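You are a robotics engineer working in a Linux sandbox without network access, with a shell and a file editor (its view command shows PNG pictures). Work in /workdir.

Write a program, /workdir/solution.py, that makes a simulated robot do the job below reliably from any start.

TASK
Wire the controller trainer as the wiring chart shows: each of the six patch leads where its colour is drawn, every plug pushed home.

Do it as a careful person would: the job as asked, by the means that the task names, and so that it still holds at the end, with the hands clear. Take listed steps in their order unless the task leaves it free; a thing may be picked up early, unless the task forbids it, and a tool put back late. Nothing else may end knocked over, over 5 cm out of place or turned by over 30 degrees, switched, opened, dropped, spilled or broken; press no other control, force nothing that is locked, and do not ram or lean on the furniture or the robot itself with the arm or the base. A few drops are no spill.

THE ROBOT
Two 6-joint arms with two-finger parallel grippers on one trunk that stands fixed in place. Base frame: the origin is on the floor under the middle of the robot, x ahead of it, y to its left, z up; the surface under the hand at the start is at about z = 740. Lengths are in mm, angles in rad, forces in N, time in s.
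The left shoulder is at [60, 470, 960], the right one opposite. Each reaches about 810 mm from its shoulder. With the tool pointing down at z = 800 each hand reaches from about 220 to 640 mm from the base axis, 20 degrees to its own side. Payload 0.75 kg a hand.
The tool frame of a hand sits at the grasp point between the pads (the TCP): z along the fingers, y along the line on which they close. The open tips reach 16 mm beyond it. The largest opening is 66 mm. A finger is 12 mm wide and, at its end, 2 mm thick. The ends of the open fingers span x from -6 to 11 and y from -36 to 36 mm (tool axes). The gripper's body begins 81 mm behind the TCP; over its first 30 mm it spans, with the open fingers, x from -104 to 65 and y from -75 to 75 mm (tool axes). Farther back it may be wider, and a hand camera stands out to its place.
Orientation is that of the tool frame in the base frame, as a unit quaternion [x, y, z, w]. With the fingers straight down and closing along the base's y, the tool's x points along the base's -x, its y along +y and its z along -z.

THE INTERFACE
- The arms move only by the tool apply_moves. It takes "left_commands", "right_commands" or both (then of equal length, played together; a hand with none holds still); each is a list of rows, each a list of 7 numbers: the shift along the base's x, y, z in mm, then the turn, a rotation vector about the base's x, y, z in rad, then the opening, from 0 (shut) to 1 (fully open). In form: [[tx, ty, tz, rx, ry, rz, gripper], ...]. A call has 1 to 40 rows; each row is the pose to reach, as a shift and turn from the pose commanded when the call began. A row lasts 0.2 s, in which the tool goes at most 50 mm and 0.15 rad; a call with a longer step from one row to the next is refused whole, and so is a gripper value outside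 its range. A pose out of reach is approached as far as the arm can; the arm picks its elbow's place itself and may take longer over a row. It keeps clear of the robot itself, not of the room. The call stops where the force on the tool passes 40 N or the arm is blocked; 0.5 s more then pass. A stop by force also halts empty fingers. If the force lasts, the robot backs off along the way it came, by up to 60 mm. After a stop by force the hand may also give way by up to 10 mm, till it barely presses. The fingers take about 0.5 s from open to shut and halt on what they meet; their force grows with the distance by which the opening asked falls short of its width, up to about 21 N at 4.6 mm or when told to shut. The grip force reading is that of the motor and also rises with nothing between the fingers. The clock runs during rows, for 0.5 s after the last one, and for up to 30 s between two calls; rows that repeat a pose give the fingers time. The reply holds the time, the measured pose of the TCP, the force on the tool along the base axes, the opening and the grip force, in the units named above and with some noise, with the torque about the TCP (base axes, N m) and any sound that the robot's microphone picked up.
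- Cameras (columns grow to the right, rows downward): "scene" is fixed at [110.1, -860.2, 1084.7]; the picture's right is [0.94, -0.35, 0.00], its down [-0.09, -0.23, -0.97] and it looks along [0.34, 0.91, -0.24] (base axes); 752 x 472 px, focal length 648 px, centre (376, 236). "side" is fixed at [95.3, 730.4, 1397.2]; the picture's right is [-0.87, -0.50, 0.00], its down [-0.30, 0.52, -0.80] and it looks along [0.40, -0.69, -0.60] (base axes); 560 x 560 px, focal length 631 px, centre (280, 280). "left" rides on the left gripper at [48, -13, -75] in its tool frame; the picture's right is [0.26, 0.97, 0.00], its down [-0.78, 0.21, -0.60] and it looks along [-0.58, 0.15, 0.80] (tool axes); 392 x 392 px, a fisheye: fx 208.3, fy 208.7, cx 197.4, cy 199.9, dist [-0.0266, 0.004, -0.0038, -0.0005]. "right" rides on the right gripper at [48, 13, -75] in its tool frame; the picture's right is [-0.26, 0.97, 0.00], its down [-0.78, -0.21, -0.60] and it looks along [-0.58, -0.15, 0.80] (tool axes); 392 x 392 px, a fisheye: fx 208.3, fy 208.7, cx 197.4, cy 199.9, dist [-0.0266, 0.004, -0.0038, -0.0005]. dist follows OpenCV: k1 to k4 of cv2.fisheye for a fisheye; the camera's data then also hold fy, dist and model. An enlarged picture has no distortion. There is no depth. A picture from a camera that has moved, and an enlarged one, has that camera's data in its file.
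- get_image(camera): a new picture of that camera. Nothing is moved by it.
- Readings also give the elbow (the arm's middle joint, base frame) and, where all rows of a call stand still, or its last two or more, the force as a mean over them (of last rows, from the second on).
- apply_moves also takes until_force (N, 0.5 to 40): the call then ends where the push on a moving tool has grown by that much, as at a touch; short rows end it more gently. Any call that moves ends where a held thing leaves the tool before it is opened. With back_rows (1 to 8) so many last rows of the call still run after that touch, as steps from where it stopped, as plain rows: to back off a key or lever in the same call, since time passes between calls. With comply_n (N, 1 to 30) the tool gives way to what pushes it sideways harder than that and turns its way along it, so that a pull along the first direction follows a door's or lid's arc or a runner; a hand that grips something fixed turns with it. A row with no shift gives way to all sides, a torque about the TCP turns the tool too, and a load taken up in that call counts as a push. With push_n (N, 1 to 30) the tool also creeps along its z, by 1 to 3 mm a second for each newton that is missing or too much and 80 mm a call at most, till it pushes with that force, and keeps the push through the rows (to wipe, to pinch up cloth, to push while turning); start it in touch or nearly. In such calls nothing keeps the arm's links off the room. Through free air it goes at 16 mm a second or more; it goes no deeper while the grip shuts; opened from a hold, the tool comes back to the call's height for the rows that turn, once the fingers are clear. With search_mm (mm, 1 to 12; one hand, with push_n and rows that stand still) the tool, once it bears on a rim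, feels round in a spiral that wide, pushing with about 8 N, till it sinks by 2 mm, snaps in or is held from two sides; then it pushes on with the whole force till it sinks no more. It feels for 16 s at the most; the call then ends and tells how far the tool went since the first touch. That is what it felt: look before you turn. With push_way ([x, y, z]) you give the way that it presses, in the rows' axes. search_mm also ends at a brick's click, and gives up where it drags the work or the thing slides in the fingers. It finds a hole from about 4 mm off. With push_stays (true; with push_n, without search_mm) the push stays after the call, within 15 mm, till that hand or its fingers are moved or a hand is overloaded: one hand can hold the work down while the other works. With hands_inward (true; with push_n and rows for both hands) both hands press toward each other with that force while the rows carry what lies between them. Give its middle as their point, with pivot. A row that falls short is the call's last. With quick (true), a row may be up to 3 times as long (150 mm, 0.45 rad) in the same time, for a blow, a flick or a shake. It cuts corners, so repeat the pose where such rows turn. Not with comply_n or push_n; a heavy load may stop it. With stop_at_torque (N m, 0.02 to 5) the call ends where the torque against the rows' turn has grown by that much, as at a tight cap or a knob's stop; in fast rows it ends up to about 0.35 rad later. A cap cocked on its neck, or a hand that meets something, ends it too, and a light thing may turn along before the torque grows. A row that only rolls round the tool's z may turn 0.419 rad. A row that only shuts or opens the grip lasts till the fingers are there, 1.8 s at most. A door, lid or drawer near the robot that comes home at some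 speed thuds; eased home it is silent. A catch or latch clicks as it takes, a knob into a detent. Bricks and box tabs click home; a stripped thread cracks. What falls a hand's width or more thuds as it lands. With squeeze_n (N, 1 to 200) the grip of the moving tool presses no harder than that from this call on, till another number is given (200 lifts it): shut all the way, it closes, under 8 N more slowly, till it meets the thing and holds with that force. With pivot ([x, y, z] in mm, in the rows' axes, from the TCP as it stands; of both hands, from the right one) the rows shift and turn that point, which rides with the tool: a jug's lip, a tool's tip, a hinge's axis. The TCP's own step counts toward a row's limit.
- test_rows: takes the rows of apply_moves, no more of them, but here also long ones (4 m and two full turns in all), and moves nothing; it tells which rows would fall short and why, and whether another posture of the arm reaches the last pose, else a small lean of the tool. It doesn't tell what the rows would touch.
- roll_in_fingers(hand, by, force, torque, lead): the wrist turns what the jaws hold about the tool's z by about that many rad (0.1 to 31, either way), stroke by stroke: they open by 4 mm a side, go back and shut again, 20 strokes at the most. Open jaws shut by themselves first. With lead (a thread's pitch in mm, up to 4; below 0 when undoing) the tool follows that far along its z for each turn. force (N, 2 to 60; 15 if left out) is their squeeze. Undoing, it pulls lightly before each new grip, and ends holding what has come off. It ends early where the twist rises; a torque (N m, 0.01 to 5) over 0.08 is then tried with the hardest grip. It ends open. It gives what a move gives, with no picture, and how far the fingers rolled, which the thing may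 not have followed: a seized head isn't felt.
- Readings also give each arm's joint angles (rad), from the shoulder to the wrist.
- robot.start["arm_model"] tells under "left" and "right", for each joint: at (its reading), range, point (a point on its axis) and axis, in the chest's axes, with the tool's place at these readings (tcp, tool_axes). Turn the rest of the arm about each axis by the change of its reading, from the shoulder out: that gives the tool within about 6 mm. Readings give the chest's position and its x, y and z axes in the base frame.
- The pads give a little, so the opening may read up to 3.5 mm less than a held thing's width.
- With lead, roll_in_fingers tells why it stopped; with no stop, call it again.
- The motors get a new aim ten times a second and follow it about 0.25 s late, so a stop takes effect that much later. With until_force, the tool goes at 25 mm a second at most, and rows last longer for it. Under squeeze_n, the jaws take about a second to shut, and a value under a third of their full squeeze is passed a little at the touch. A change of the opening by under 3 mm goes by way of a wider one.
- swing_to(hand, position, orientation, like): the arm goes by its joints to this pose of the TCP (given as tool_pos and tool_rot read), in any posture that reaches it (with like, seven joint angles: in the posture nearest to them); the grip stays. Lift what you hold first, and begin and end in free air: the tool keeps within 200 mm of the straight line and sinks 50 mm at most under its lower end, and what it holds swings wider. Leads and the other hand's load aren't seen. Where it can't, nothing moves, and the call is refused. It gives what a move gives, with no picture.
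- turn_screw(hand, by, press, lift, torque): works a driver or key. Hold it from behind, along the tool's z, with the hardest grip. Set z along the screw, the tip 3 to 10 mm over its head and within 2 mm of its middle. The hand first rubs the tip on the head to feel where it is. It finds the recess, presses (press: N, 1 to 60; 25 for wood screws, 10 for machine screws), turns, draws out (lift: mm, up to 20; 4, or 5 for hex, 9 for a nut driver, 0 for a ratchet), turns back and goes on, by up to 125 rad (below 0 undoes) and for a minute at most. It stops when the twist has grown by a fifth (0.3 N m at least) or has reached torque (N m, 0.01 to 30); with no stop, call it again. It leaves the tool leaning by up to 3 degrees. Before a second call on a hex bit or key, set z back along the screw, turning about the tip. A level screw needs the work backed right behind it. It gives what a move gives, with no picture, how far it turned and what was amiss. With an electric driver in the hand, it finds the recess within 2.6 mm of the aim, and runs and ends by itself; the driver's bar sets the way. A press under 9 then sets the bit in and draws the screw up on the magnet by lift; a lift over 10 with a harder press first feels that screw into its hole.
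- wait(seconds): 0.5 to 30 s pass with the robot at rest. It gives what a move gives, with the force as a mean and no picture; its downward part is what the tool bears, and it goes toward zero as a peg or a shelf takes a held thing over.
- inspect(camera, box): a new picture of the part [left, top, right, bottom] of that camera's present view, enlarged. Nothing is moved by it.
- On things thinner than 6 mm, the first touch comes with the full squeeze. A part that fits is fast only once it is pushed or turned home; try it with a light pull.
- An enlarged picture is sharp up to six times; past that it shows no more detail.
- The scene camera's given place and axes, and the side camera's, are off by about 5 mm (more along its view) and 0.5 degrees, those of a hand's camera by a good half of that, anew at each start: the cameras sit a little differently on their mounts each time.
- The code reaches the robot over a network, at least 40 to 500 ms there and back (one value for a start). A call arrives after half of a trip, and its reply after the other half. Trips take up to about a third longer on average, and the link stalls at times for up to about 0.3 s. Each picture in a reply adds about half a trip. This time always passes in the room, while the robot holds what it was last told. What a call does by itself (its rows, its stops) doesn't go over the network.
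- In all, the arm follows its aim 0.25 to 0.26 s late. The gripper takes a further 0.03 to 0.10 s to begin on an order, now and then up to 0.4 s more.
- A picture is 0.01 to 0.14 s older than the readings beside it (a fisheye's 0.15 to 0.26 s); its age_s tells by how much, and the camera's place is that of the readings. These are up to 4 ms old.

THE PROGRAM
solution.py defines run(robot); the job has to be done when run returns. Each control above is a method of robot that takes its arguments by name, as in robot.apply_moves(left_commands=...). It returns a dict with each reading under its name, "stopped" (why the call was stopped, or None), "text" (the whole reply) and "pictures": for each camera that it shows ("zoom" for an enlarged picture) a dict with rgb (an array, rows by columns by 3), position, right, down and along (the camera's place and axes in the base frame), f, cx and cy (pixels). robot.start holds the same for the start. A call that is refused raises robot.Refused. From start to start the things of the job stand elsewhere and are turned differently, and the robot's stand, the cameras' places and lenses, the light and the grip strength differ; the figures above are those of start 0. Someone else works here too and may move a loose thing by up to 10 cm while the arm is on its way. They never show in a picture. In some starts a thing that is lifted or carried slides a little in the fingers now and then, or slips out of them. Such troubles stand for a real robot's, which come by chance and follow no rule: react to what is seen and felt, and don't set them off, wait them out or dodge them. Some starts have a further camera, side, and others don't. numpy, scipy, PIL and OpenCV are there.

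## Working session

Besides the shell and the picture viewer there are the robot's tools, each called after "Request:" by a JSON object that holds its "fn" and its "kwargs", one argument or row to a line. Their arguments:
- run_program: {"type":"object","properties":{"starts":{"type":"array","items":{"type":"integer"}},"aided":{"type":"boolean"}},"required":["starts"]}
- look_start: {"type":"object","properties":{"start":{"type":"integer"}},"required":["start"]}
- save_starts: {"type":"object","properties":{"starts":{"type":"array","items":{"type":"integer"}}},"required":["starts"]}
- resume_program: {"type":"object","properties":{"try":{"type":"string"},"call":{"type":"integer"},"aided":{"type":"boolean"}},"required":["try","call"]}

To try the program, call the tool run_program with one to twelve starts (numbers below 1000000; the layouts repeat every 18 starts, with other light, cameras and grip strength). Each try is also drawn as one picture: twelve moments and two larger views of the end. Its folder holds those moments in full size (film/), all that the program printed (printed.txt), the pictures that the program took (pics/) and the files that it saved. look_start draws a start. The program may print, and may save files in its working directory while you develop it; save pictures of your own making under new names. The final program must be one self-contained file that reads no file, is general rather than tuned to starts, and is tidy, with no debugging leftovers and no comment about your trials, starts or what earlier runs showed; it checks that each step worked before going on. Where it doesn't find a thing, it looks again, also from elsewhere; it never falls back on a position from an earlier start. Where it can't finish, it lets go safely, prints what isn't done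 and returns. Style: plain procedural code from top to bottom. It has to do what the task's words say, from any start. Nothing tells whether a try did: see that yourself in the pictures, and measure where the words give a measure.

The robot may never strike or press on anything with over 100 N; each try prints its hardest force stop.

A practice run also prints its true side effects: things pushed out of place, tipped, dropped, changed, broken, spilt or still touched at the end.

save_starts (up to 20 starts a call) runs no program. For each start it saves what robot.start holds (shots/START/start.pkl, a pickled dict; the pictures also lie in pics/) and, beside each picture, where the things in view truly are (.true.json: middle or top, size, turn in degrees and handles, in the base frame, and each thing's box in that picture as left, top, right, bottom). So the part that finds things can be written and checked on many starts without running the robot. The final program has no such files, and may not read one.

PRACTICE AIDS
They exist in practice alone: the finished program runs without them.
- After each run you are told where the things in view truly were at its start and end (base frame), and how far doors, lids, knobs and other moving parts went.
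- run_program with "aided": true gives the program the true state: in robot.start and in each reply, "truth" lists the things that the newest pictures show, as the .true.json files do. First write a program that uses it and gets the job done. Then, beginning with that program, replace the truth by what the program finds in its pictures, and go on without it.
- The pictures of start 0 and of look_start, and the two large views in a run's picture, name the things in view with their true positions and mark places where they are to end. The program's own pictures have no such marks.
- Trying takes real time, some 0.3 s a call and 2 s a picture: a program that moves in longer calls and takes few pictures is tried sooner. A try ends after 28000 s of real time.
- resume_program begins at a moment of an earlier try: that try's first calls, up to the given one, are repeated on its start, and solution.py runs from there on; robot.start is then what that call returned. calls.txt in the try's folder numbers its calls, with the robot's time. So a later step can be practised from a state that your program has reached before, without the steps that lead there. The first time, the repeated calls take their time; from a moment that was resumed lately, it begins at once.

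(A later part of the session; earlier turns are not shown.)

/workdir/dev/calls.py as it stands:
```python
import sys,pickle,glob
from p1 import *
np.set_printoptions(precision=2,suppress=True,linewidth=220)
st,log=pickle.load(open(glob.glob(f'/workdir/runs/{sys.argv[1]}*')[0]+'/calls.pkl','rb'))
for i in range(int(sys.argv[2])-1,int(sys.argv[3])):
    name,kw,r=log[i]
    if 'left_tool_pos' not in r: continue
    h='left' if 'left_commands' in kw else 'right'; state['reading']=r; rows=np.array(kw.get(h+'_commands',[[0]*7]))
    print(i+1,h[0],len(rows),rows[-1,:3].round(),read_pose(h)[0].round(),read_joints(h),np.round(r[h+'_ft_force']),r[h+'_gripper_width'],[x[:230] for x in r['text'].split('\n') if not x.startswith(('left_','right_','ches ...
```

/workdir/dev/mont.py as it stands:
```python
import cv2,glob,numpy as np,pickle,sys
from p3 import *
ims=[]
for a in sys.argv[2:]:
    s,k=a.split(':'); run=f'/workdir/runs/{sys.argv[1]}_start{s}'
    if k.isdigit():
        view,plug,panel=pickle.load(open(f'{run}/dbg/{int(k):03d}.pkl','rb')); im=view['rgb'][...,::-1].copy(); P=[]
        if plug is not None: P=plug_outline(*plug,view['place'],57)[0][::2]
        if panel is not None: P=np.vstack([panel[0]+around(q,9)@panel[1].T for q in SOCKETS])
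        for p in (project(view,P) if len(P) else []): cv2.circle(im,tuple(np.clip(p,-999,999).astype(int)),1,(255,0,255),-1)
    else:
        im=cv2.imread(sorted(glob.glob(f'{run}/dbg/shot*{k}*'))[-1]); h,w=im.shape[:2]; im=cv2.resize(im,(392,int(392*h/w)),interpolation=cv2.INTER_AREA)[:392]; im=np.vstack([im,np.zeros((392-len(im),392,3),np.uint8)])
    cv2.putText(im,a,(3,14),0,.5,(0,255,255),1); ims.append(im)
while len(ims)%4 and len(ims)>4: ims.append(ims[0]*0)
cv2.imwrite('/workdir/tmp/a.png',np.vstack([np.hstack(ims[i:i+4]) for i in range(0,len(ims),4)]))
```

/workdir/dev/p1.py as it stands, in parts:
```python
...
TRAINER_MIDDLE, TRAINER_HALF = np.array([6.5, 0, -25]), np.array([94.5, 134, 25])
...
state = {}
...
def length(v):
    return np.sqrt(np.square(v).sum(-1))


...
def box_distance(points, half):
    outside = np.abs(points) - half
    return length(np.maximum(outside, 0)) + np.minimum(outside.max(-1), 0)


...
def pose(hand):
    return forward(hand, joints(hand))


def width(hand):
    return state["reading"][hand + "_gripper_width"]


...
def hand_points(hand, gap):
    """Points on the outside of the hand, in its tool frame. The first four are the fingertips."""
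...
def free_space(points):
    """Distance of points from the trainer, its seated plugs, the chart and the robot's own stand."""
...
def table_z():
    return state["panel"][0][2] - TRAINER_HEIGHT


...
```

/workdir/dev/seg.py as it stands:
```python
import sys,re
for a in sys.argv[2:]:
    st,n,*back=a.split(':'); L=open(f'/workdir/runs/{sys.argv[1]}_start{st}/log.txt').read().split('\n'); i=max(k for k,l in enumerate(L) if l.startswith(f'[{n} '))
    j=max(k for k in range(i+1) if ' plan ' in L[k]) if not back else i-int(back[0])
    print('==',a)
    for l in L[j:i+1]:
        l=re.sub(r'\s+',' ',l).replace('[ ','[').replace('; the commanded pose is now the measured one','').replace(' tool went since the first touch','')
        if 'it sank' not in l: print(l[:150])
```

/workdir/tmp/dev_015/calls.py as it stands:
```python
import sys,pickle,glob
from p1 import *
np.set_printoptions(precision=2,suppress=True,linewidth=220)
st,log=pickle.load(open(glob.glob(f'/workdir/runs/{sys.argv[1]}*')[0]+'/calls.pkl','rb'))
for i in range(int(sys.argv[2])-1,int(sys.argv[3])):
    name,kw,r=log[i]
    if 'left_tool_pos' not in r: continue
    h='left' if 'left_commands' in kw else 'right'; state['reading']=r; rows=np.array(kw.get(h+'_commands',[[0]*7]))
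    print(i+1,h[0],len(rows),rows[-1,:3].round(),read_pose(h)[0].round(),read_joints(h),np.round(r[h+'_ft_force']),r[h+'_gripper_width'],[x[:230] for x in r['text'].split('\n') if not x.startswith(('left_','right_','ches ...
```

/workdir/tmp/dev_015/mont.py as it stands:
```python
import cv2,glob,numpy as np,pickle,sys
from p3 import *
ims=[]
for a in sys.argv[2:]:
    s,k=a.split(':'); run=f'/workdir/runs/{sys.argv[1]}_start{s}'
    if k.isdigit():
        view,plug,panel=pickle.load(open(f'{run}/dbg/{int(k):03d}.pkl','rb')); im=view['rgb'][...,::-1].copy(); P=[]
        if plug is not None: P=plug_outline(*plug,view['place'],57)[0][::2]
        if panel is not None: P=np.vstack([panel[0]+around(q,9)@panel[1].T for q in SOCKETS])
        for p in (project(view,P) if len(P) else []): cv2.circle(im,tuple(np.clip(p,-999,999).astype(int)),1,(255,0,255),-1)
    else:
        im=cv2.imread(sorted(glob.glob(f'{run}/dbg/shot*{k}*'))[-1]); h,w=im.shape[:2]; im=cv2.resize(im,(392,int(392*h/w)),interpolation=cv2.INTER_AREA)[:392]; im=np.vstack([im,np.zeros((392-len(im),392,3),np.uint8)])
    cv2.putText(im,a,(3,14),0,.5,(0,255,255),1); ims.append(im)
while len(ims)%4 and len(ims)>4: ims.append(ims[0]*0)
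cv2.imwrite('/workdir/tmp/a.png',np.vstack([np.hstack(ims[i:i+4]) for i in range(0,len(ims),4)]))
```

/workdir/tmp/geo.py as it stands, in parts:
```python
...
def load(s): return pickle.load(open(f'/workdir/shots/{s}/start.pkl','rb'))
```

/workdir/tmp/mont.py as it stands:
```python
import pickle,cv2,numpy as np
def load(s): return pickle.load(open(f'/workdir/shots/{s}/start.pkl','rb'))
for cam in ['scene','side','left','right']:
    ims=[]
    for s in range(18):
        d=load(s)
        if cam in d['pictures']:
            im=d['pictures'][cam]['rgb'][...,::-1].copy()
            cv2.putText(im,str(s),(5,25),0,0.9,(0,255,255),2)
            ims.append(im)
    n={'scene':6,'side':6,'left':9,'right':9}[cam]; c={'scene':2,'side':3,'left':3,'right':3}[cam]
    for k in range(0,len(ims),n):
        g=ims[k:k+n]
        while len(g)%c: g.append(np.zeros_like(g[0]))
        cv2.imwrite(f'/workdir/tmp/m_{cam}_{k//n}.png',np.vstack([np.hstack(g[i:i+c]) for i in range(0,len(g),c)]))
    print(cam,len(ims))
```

```bash
cd /workdir/dev; cat > t4.py <<'E'
import re,glob,pickle,sys
from p1 import *
np.set_printoptions(precision=0,suppress=True,linewidth=220)
for d in sorted(glob.glob(f'/workdir/runs/{sys.argv[1]}_start*')):
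    log=pickle.load(open(d+'/calls.pkl','rb'))[1]; snaps=sorted(int(f.split('state_')[1][:-4]) for f in glob.glob(d+'/state_*.pkl')); last=0
    for l in open(d+'/log.txt'):
        m=re.match(r'\[(\d+) (\d+)s(?: #(\d+))?\] (\w+)(.*)',l)
        if not m: continue
        n=int(m.group(1)); w=m.group(4); rest=m.group(5)
        if m.group(3): k=m.group(3)
        v=list(map(float,re.findall(r'-?\d+\.?\d*',rest)))
        if not(w=='down' and length(np.array(v[:3]))>5 or w=='STOPPED' and('passed its' in rest or 'blocked' in rest)) or n-last<6: continue
        last=n; state.update(pickle.load(open(f'{d}/state_{min([x for x in snaps if x>=n],default=snaps[-1])}.pkl','rb')))
        name,kw,r=log[n-1]; h='left' if 'left_commands' in kw else 'right'; state['reading']=r
        p,a=pose(h); hp=hand_points(h,round(width(h))); P=p+hp@a.T; m_,ax=state['panel']; dist=box_distance((P-m_)@ax-TRAINER_MIDDLE,TRAINER_HALF); i=dist.argmin(); fs=free_space(P); j=fs.argmin()
        F=np.array(r[h+'_ft_force']); T=np.array(r[h+'_wrist_torque'])*1000
        print(d.split('start')[1],n,'#'+k,w[:4],h[0],'tcp',(p-m_)@ax,'z',(a[:,2]@ax)*10,'trainer',round(dist[i]),hp[i],'other',round(fs[j]),hp[j] if fs[j]<dist[i]-1 else '','table',round(P[:,2].min()-table_z()),'F',F@ax,'at',(np.cross(F,T)/(F@F))@a)
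E
python t4.py 016
```

```text
0 286 #60 STOP l tcp [-95. 153.   1.] z [ 7.  0. -7.] trainer 5 [-3. 14. 16.] other 5  table 37 F [-6.  7.  9.] at [ 4. 14. -9.]
0 615 #137 down l tcp [-110.   -9.  -27.] z [ 4. -3. -9.] trainer 4 [-3. 14. 16.] other 4  table 3 F [-11.   5.   6.] at [-19.  23. -20.]
0 797 #174 down l tcp [-97. 114.  15.] z [ 5.  0. -9.] trainer 2 [-3. 16. 16.] other 2  table 46 F [-7.  8. 10.] at [1. 8. 6.]
1 102 #13 STOP l tcp [-13. 161. -24.] z [-4. -2. -9.] trainer 7 [-19. -28. -35.] other 7  table 8 F [-3.  5.  1.] at [ -6.  -6. -53.]
1 123 #17 down l tcp [-21. 162. -28.] z [  1.  -1. -10.] trainer 6 [ 18. -22. -18.] other 6  table 4 F [-6. 20. 19.] at [ 10. -31. -24.]
14 130 #18 STOP l tcp [-79. 174.  -9.] z [ 6.  3. -7.] trainer 9 [-14.  23. -18.] other 9  table 27 F [-3.  2.  7.] at [-16.  33. -28.]
14 156 #22 down r tcp [-69. 189. -27.] z [ 6.  3. -8.] trainer 12 [-19.  28. -35.] other 12  table 9 F [-11.  13.  10.] at [-13.  28. -54.]
14 485 #107 STOP r tcp [-109. -133.  -30.] z [ 3.  6. -7.] trainer 3 [ 9. 13. 16.] other 3  table 4 F [ 1.  1. -1.] at [ 47.   1. -15.]
14 578 #123 STOP r tcp [-119.  105.   43.] z [  0.  -0. -10.] trainer 36 [ 9.  8. 16.] other 36  table 77 F [ 4. -2. -1.] at [-8. -4. -3.]
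14 718 #157 STOP l tcp [-129.  238.   17.] z [-4. -1. -9.] trainer 90 [ 18. -22. -18.] other 89 [ 20. -75. -77.] table 48 F [0. 3. 4.] at [12. -8. -9.]
14 752 #164 down l tcp [-30.  44.  24.] z [-2. -4. -9.] trainer 8 [-3. 14. 16.] other 0 [-9. 19. -2.] table 58 F [15.  3. 28.] at [13. 21. -6.]
14 1079 #227 STOP r tcp [-55. -67.  78.] z [ 8. -0. -6.] trainer 60 [ 9. 14. 16.] other 9 [ 9. 14. 16.] table 110 F [ 1.  3. -3.] at [ 11.   4. -12.]
2 521 #114 STOP r tcp [   6. -219.  -26.] z [ 5. -4. -8.] trainer 7 [-103.  -21.  -93.] other 7  table 9 F [-3. -1. -0.] at [-24. -21. -29.]
2 637 #140 STOP r tcp [-118. -250.   -3.] z [-2. -6. -8.] trainer 13 [-103.   21.  -93.] other 1 [-118.  -21. -123.] table 31 F [-19.  -3.  -1.] at [-67.  57. -75.]
2 720 #162 STOP l tcp [ 35. 119.  53.] z [-1. -8. -7.] trainer 35 [ 9.  8. 16.] other 35  table 85 F [ 2. -1.  1.] at [ 10.  21. -53.]
3 322 #65 STOP l tcp [-107.  146.  -21.] z [ 2. -7. -7.] trainer 4 [  9. -14.  16.] other 4  table 13 F [ 3. -0. -1.] at [4. 1. 3.]
3 344 #69 STOP l tcp [-110.  123.  -24.] z [  3.  -0. -10.] trainer 6 [-14. -21. -18.] other 6  table 7 F [-4.  1.  2.] at [ -3. -30. -40.]
3 366 #73 STOP l tcp [-116.  135.  -18.] z [-0. -6. -8.] trainer 7 [-14.  23. -18.] other 7  table 14 F [-7.  5.  9.] at [ -7.  33. -23.]
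3 575 #126 down r tcp [   2. -238.   -7.] z [ 5.  4. -8.] trainer 84 [  9. -14.  16.] other 84  table 27 F [-3. -1. -0.] at [ 6.  9. -9.]
4 479 #109 down l tcp [-118. -159.    2.] z [ 4. -2. -9.] trainer 19 [-9. 20. -2.] other 15 [ 63. -26. -83.] table 33 F [9. 5. 7.] at [-0. -1. -1.]
4 485 #109 STOP l tcp [-127. -135.   67.] z [ 3. -1. -9.] trainer 59 [-3. 16. 16.] other 59  table 98 F [ 0.  5. -2.] at [  1.   6. -21.]
4 661 #148 STOP l tcp [-50. 228. -33.] z [ 2.  4. -9.] trainer 13 [-103.   21.  -93.] other 13  table 1 F [ 2. -2.  2.] at [  2. -10. -10.]
5 268 #64 STOP r tcp [ 53. -11.  16.] z [ 1.  8. -5.] trainer 0 [  9. -12.  16.] other 0  table 50 F [0. 1. 4.] at [  1. -18.  -1.]
5 702 #178 STOP l tcp [-104.  141.  -24.] z [ 2. -7. -7.] trainer 0 [ 14. -18.  -2.] other 0  table 10 F [-10.  11.  10.] at [ 11. -24. -11.]
7 221 #40 down r tcp [-132. -178.    1.] z [ 5.  4. -8.] trainer 46 [  9. -14.  16.] other 46  table 36 F [-2. -2.  2.] at [-18.   5.   6.]
8 272 #57 down l tcp [ 28. 159. -24.] z [ -0.  -1. -10.] trainer 5 [ 18.  22. -18.] other 5  table 8 F [-1. 15. 19.] at [  7.  28. -16.]
8 501 #114 STOP l tcp [47. 64. 17.] z [ 2. -8. -5.] trainer 0 [  9. -14.  16.] other 0  table 50 F [ 3. -3.  1.] at [ 4. -7. 14.]
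8 782 #179 STOP r tcp [-96. -27.  66.] z [  0.  -2. -10.] trainer 49 [-3.  8. 16.] other 40 [-9. 12. -2.] table 99 F [-1. -5. -1.] at [ -5. -12. -33.]
9 588 #132 down l tcp [-111.  -40.  -28.] z [  3.   1. -10.] trainer 5 [-14.  22. -18.] other 5  table 3 F [-10.   4.   9.] at [-13.  20. -17.]
9 612 #136 down l tcp [-125.  -37.  -14.] z [  2.   1. -10.] trainer 16 [ 14. -18.  -2.] other 3 [-23.  75. -77.] table 17 F [ 2. -6. -2.] at [  5.  12. -23.]
9 634 #140 down l tcp [-116.  -39.  -25.] z [  1.   0. -10.] trainer 4 [-14.  23. -18.] other 4  table 7 F [-15.  12.   7.] at [ -7.  14. -26.]
9 657 #144 down l tcp [-124.  -26.   -3.] z [ 4. -3. -9.] trainer 17 [-3. 14. 16.] other -1 [ 20. -75. -77.] table 26 F [-1.  2.  1.] at [-21. -14. -25.]
9 678 #148 down l tcp [-116.  -40.  -27.] z [  1.   0. -10.] trainer 6 [-14.  22. -18.] other 6  table 5 F [-16.  12.   8.] at [ -3.  19. -23.]
9 725 #156 down l tcp [-126.  -22.   -5.] z [ 4. -3. -9.] trainer 19 [-3. 14. 16.] other -1 [ 20. -75. -77.] table 25 F [-0.  3.  1.] at [-12.  -6. -19.]
9 827 #176 STOP r tcp [-63.  50.  56.] z [ 4.  3. -9.] trainer 34 [ 9. 12. 16.] other 3 [ -3. -12.  16.] table 84 F [ 1. -1.  6.] at [ 31. -23.   1.]
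9 844 #180 STOP r tcp [-65.  55.  53.] z [ 3.  3. -9.] trainer 32 [ 9. 18. 16.] other 3 [ -3. -18.  16.] table 82 F [-6.  0.  5.] at [ 23. -18. -14.]
```

```bash
cd /workdir/dev; python calls.py 016_start14 712 730 | cut -c1-250; python calls.py 016_start3 571 577 | cut -c1-400;  python calls.py 016_start7 218 222 | cut -c1-400; python mont.py 016 14:scene_red1 14:scene_red2 14:156 14:157 14:158 14:scene_red3 14:scene_red4 14:scene_green8 9:scene_red2 9:131 9:135 9:scene_red9
```

```text
714 l 2 [0. 0. 0.] [383. 139. 955.] [0.64 0.27 1.62 0.41 1.11 1.52] [-3.  0.  0.] 20.0 ['stops so far: 6, the hardest at 50 N']
715 l 13 [ -90.  -11. -139.] [295. 130. 816.] [0.81 0.52 1.72 0.38 1.08 1.77] [0. 0. 0.] 20.0 ['stops so far: 6, the hardest at 50 N']
716 l 7 [ -9.  -5. -18.] [292. 125. 805.] [0.81 0.54 1.74 0.41 1.03 1.75] [2. 3. 8.] 19.2 ['stops so far: 6, the hardest at 50 N']
718 l 8 [-13.  -2. -24.] [291. 124. 805.] [0.82 0.54 1.74 0.42 1.02 1.75] [-0.  3.  4.] 20.0 ['stops so far: 7, the hardest at 52 N', 'stopped in row 4 (left hand): the force on the tool passed its limit at 52 N (the readings are from after the stop)
720 l 12 [-23.  -5. -41.] [292. 122. 805.] [0.82 0.54 1.75 0.43 1.   1.74] [-1.  2.  5.] 19.8 ['stops so far: 8, the hardest at 52 N', 'stopped in row 6 (left hand): the force on the tool passed its limit at 47 N (the readings are from after the stop
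721 l 12 [-23.  -3. -41.] [292. 121. 805.] [0.82 0.53 1.76 0.43 0.99 1.74] [-2.  1.  4.] 20.5 ['stops so far: 9, the hardest at 52 N', 'stopped in row 6 (left hand): the force on the tool passed its limit at 46 N (the readings are from after the stop
722 l 12 [-23.  -2. -41.] [292. 120. 805.] [0.82 0.53 1.76 0.44 0.98 1.74] [-2.  2.  3.] 24.0 ['stops so far: 10, the hardest at 52 N', 'stopped in row 6 (left hand): the force on the tool passed its limit at 42 N (the readings are from after the sto
723 l 18 [-23.  -1. -51.] [292. 120. 805.] [0.82 0.53 1.76 0.44 0.97 1.74] [-2.  3.  6.] 19.8 ['stops so far: 11, the hardest at 52 N', 'stopped in row 8 (left hand): the force on the tool passed its limit at 50 N (the readings are from after the sto
724 l 2 [0. 0. 0.] [292. 120. 805.] [0.82 0.53 1.77 0.44 0.97 1.73] [0. 2. 5.] 22.0 ['stops so far: 11, the hardest at 52 N']
725 l 10 [14.  8. 49.] [306. 127. 850.] [0.78 0.45 1.71 0.4  1.11 1.77] [ 0. -1. -0.] 23.0 ['stops so far: 11, the hardest at 52 N']
728 r 1 [0 0 0] [ 324. -446. 1013.] [ 0.09 -0.31  2.05  0.01  1.38  0.08] [ 0.  0. -1.] 23.0 ['stops so far: 11, the hardest at 52 N']
729 l 21 [ 29. 326. 169.] [ 338.  450. 1023.] [ 0.07 -0.25  1.96  0.    1.44  0.05] [ 2. -1. -1.] 23.0 ['stops so far: 11, the hardest at 52 N']
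730 r 18 [122. 311.  -9.] [ 446. -138. 1000.] [0.55 0.42 1.24 0.42 1.35 1.56] [-5. -2. -1.] 23.0 ['stops so far: 11, the hardest at 52 N']
571 r 12 [ -9.  15. -20.] [ 460. -226.  782.] [0.54 0.49 2.13 3.07 0.17 0.25] [ 1.  0. -3.] 22.9 ['right hand out of reach, approached as far as the arm can: row 1 (row 1: joint 4 at its end (1 is at the shoulder); short by 6.0 mm and 0.07 rad)', 'stops so far: 6, the hardest at 48 N']
572 r 12 [ -9.  16. -20.] [ 460. -226.  782.] [0.54 0.49 2.13 3.05 0.16 0.29] [-1. -0. -1.] 22.9 ['right hand out of reach, approached as far as the arm can: row 1 (row 1: joint 4 at its end (1 is at the shoulder); short by 6.0 mm and 0.07 rad)', 'stops so far: 6, the hardest at 48 N']
573 r 12 [ -8.  15. -29.] [ 461. -226.  782.] [0.54 0.49 2.13 3.07 0.17 0.29] [-0. -1. -1.] 22.9 ['right hand out of reach, approached as far as the arm can: row 1 (row 1: joint 4 at its end (1 is at the shoulder); short by 8.0 mm and 0.07 rad)', 'stops so far: 6, the hardest at 48 N']
574 r 12 [ -9.  15. -30.] [ 461. -226.  782.] [0.54 0.49 2.13 3.08 0.16 0.29] [-1. -2.  0.] 22.9 ['right hand out of reach, approached as far as the arm can: row 1 (row 1: joint 4 at its end (1 is at the shoulder); short by 9.0 mm and 0.07 rad)', 'stops so far: 6, the hardest at 48 N']
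575 r 12 [ -9.  15. -30.] [ 461. -225.  782.] [0.54 0.49 2.13 3.06 0.17 0.33] [-3. -1. -0.] 22.9 ['right hand out of reach, approached as far as the arm can: row 1 (row 1: joint 4 at its end (1 is at the shoulder); short by 9.0 mm and 0.07 rad)', 'stops so far: 6, the hardest at 48 N']
576 r 2 [0. 0. 0.] [ 461. -225.  783.] [0.54 0.49 2.13 3.05 0.17 0.33] [-1. -1.  0.] 22.9 ['stops so far: 6, the hardest at 48 N']
577 r 10 [ 1. -1. 52.] [ 462. -227.  831.] [0.54 0.35 2.13 2.81 0.02 0.58] [-0. -0. -1.] 22.9 ['stops so far: 6, the hardest at 48 N']
218 r 21 [-16.  26. -35.] [ 364. -123.  800.] [0.84 0.42 2.17 3.03 0.16 0.23] [-0. -1.  2.] 23.2 ['right hand out of reach, approached as far as the arm can: row 1 (row 1: joint 4 at its end (1 is at the shoulder); short by 5.0 mm and 0.07 rad)']
219 r 30 [-16.  27. -43.] [ 364. -124.  798.] [0.84 0.43 2.17 3.06 0.16 0.22] [-2. -2.  2.] 23.2 ['right hand out of reach, approached as far as the arm can: row 1 (row 1: joint 4 at its end (1 is at the shoulder); short by 3.0 mm and 0.07 rad)']
220 r 30 [-16.  27. -41.] [ 366. -124.  799.] [0.84 0.43 2.18 3.03 0.17 0.25] [-1. -1.  2.] 23.2 ['right hand out of reach, approached as far as the arm can: row 1 (row 1: joint 4 at its end (1 is at the shoulder); short by 4.0 mm and 0.07 rad)']
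221 r 30 [-18.  27. -42.] [ 367. -124.  797.] [0.84 0.43 2.17 3.05 0.17 0.25] [-2. -2.  2.] 23.2 ['right hand out of reach, approached as far as the arm can: row 1 (row 1: joint 4 at its end (1 is at the shoulder); short by 3.0 mm and 0.07 rad)']
222 r 2 [0. 0. 0.] [ 367. -124.  797.] [0.84 0.43 2.17 3.05 0.17 0.25] [-1. -1.  2.] 23.2 []
```

View /workdir/tmp/a.png

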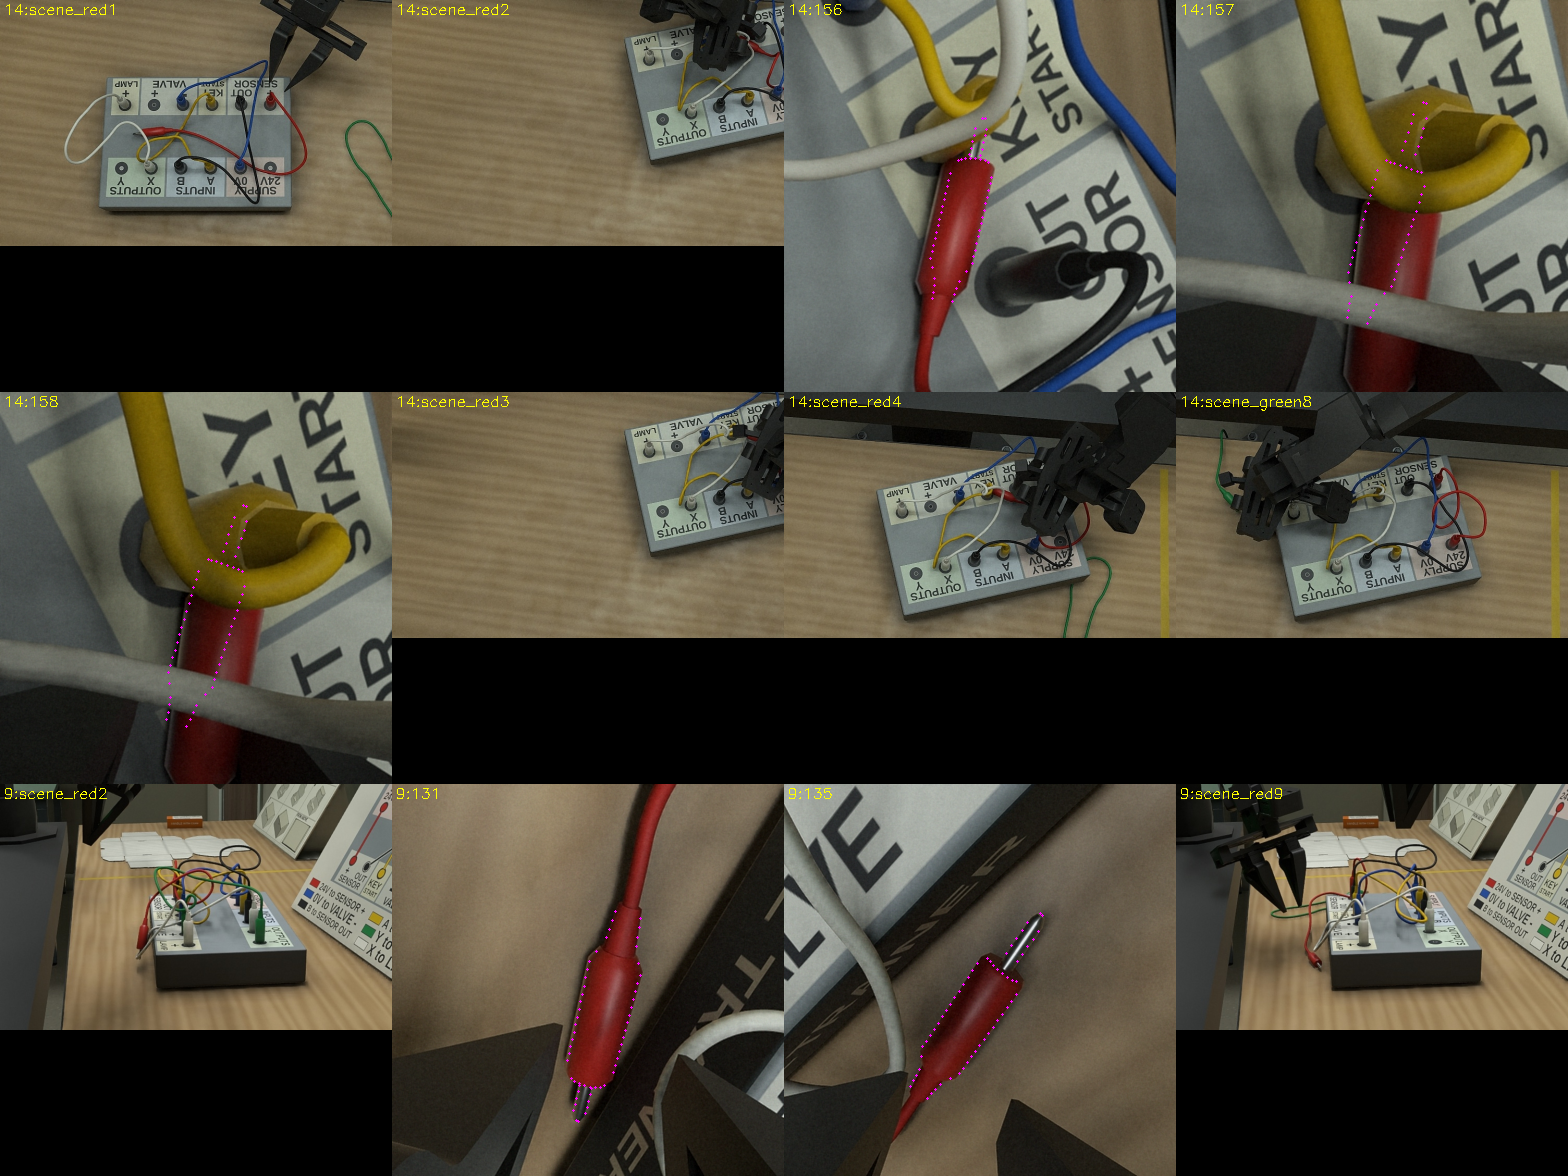

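```bash
cd /workdir/dev; python seg.py 016 0:913:9 1:640:9 2:714:9 4:718:9 8:973:10 | grep -v "aim 45\|aim 22" | cut -c1-110
```

```text
== 0:913:9
[906 1790s #191] held 0.89 0.99 [30. -0.7 34.4] 49.0 -1.0
[908 1793s #192] socket 1.0 3.2 [0. -1. -0.3] [0.1 -1.3 -0.4]
[909 1793s #193] held 0.89 0.96 [30. -0.7 34.4] 49.0 -1.0
[911 1795s #194] socket 1.0 3.4 [-0.5 -1.6 0.1] [-0. -1. -0.4]
[911 1795s] aim 8 [-1. 1.9 7.4] [-0.4 0. ]
[912 1797s] aim 5 [0.2 0.7 5.2] [-0.2 0.1]
[913 1811s] push 18 [4.2 -4.9 -8.4] 11.0 [-2.5, -2.2, 6.7] ['the right: [-0.3, -7.7, -8.2]']
== 1:640:9
[634 1297s #141] socket 1.0 3.6 [1.7 1.1 -2.8] [-0.4 0. -0.1]
[635 1297s #142] held 0.54 0.77 [29.8 1. 32.6] 53.0 -0.7
[637 1299s #143] socket 1.0 3.1 [1.6 1. -2.8] [-0.4 -0.1 -0.1]
[637 1299s] aim 8 [0.9 -0.8 8.6] [-0.1 -0.1]
[638 1301s] aim 5 [-1.6 -0.5 4.7] [-0.1 -0.1]
[639 1303s] aim 4 [0.4 0.3 3.9] [0.1 0.1]
[640 1322s] push 18 [5.1 -12.1 -26.2] 11.5 [-1.0, 2.7, 4.9] ['the left: [0.2, -9.9, -22.0]']
== 2:714:9
[706 1482s #156] socket 1.0 4.3 [0.4 -0.4 -0. ] [-0.2 -0.1 0.1]
[707 1482s #157] held 0.53 0.58 [27.9 0. 34.8] 51.1 0.0
[709 1485s #158] socket 0.78 1.7 [0. -0.1 -0. ] [-0.1 0.4 -0. ]
[710 1485s #159] held 0.45 0.57 [27.9 0. 34.8] 51.1 0.0
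[712 1487s #160] socket 0.81 1.8 [0.3 -0.3 -0.3] [-0.1 -0. -0.1]
[712 1487s] aim 8 [-0. 0.9 9. ] [0.5 -0. ]
[713 1489s] aim 5 [0.1 0.7 7.8] [0.2 -0.1]
[714 1507s] push 18 [-0.2 -4.6 -2.3] 10.9 [10.5, -5.1, 6.4] ['the left: [-1.6, -1.0, -6.6]']
== 4:718:9
[711 1503s #160] socket 1.0 4.3 [0.3 -0.4 -1.7] [0.6 -0.2 0.1]
[712 1503s #161] held 0.4 0.47 [30.8 -0. 27.2] 61.9 -0.0
[714 1506s #162] socket 1.0 4.4 [0.2 -0.7 -1.9] [0.6 -0.1 0.2]
[715 1506s #163] held 0.44 0.48 [30.8 -0. 27.2] 61.9 -0.0
[717 1509s #164] socket 1.0 4.3 [0.4 -0.5 -1.7] [0.5 -0.2 0.1]
[717 1509s] aim 8 [-0.5 -0.4 8.3] [0.1 0.1]
[718 1517s] push 18 [-0.1 1.7 -24.2] 10.8 [-0.6, -0.7, 1.5] ['the right: [-1.0, 2.7, -10.1]']
== 8:973:10
[966 1782s #226] socket 1.0 3.0 [-0.6 -0.1 -0.9] [0.3 0.1 0.3]
[967 1782s #227] held 0.91 0.94 [26.4 0.2 32.6] 51.7 0.8
[969 1785s #228] socket 1.0 2.3 [-0.5 -0.5 -0.9] [0.2 0.1 0.3]
[969 1785s] aim 8 [0.2 1.3 8. ] [-0.2 0.1]
[970 1786s] aim 5 [-0.3 -1.1 5.7] [0.2 0. ]
[971 1788s] aim 4 [-1. -0.3 2.5] [-0.3 -0.2]
[972 1790s] aim 4 [1.1 -1.3 3.5] [0.4 0.1]
[973 1808s] push 18 [-2.1 17.7 -18.6] 11.1 [-1.1, -0.8, 3.0] ['the right: [-5.3, 15.1, -17.0]']
```

```bash
cd /workdir/dev; python mont.py 016 0:193 0:194 1:140 1:143 2:159 2:160 2:161 4:159 4:163 4:164 8:227 8:228
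```

```text
(no output)
```

View /workdir/tmp/a.png

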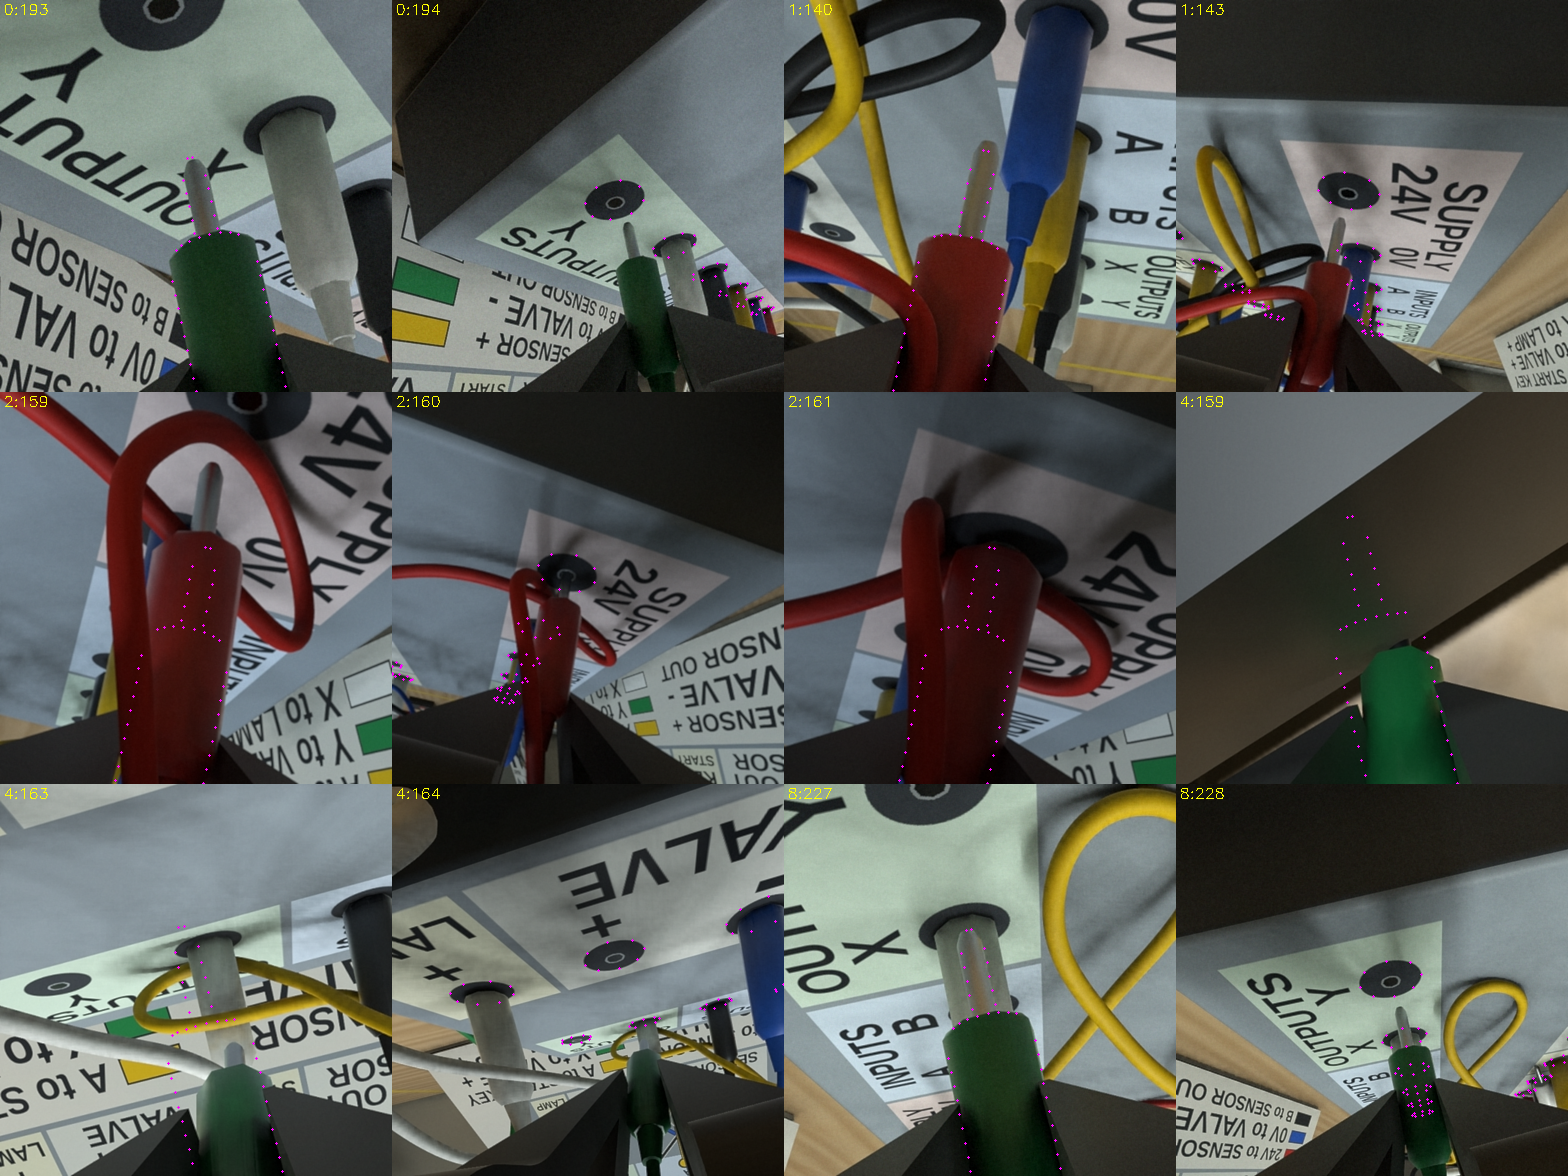

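```bash
cd /workdir; ls; ls dev; wc -l dev/p?.py; cat solution.py | head -120
```

```text
dev
pics
runs
shots
solution.py
start0
tmp
__pycache__
aims.py
brief.py
cal.pkl
cal.py
cal2.py
calls.py
cases.py
dbg.py
fake.py
fr.py
k1.py
k2.py
k3.py
log.py
m1.py
m10.py
m2.py
m3.py
m4.py
m5.py
m6.py
m7.py
m8.py
m9.py
mont.py
p1.py
p2.py
p3.py
p4.py
p5.py
p5_old.py
p6.py
p6_old.py
pushes.py
pushes2.py
rec.py
resume.txt
seg.py
t1.py
t2.py
t3.py
t4.py
undefined.py
v1.py
v10.py
v11.py
v12.py
v2.py
v3.py
v4.py
v5.py
v6.py
v7.py
v8.py
v9.py
wrapper.py
  386 dev/p1.py
  210 dev/p2.py
  146 dev/p3.py
   56 dev/p4.py
  353 dev/p5.py
  299 dev/p6.py
 1450 total
import sys, pickle, os, glob; sys.path.insert(0,'/workdir/dev')
from p6 import *
from k1 import jac
np.set_printoptions(precision=3,suppress=True,linewidth=220)
def run(robot):
    st=os.getcwd().split('_start')[1]
    f=sorted(glob.glob(f'/workdir/runs/016_start{st}/state_*.pkl'),key=lambda f:int(f.split('state_')[1][:-4]))[0]
    state.update(pickle.load(open(f,'rb'))); state['robot']=robot; state['reading']=robot.wait(seconds=.5)
    hand=min(SIDE,key=width); K=np.array([150,200,150,35,200,20.])
    q0=read_joints(hand); base=read_pose(hand); J=jac(hand,q0); j0=np.delete(state['reading'][hand+'_joint angles'],2)
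    arm=base[1]@PAD/1000
    for F in (4,7,10,13,16,20,24,0):
        f=np.array([0,0,-F]); tau=J.T@np.r_[f,np.cross(arm,f)]
        lead=tau/K+FRICTION*np.sign(tau)
        q=read_joints(hand)
        sunk=(read_pose(hand)[0]-forward(hand,q0)[0])[2]
        aim=inverse(hand,forward(hand,q0)[0]+UP*sunk,forward(hand,q0)[1],q0)+lead
        p,a=forward(hand,aim); row=np.r_[p-base[0],turn_of(a@base[1].T),0]
        r=state['reading']=robot.apply_moves(**{hand+'_commands':[(row*t).tolist() for t in (.5,1,1)]}); base=p,a
        W=np.r_[r[hand+'_ft_force'],r[hand+'_wrist_torque']]
        print(F,'err',aim-read_joints(hand),'tau',(-J.T@W).round(2),W[:3],(read_pose(hand)[0]-forward(hand,q0)[0]).round(1),r.get('heard',''),r['stopped'] or '',[(t['centre'],t.get('tilt')) for t in r.get('truth',[]) if 'plug' in t['name'] and length(np.array(t['centre'])-read_pose(hand)[0])<30])
```

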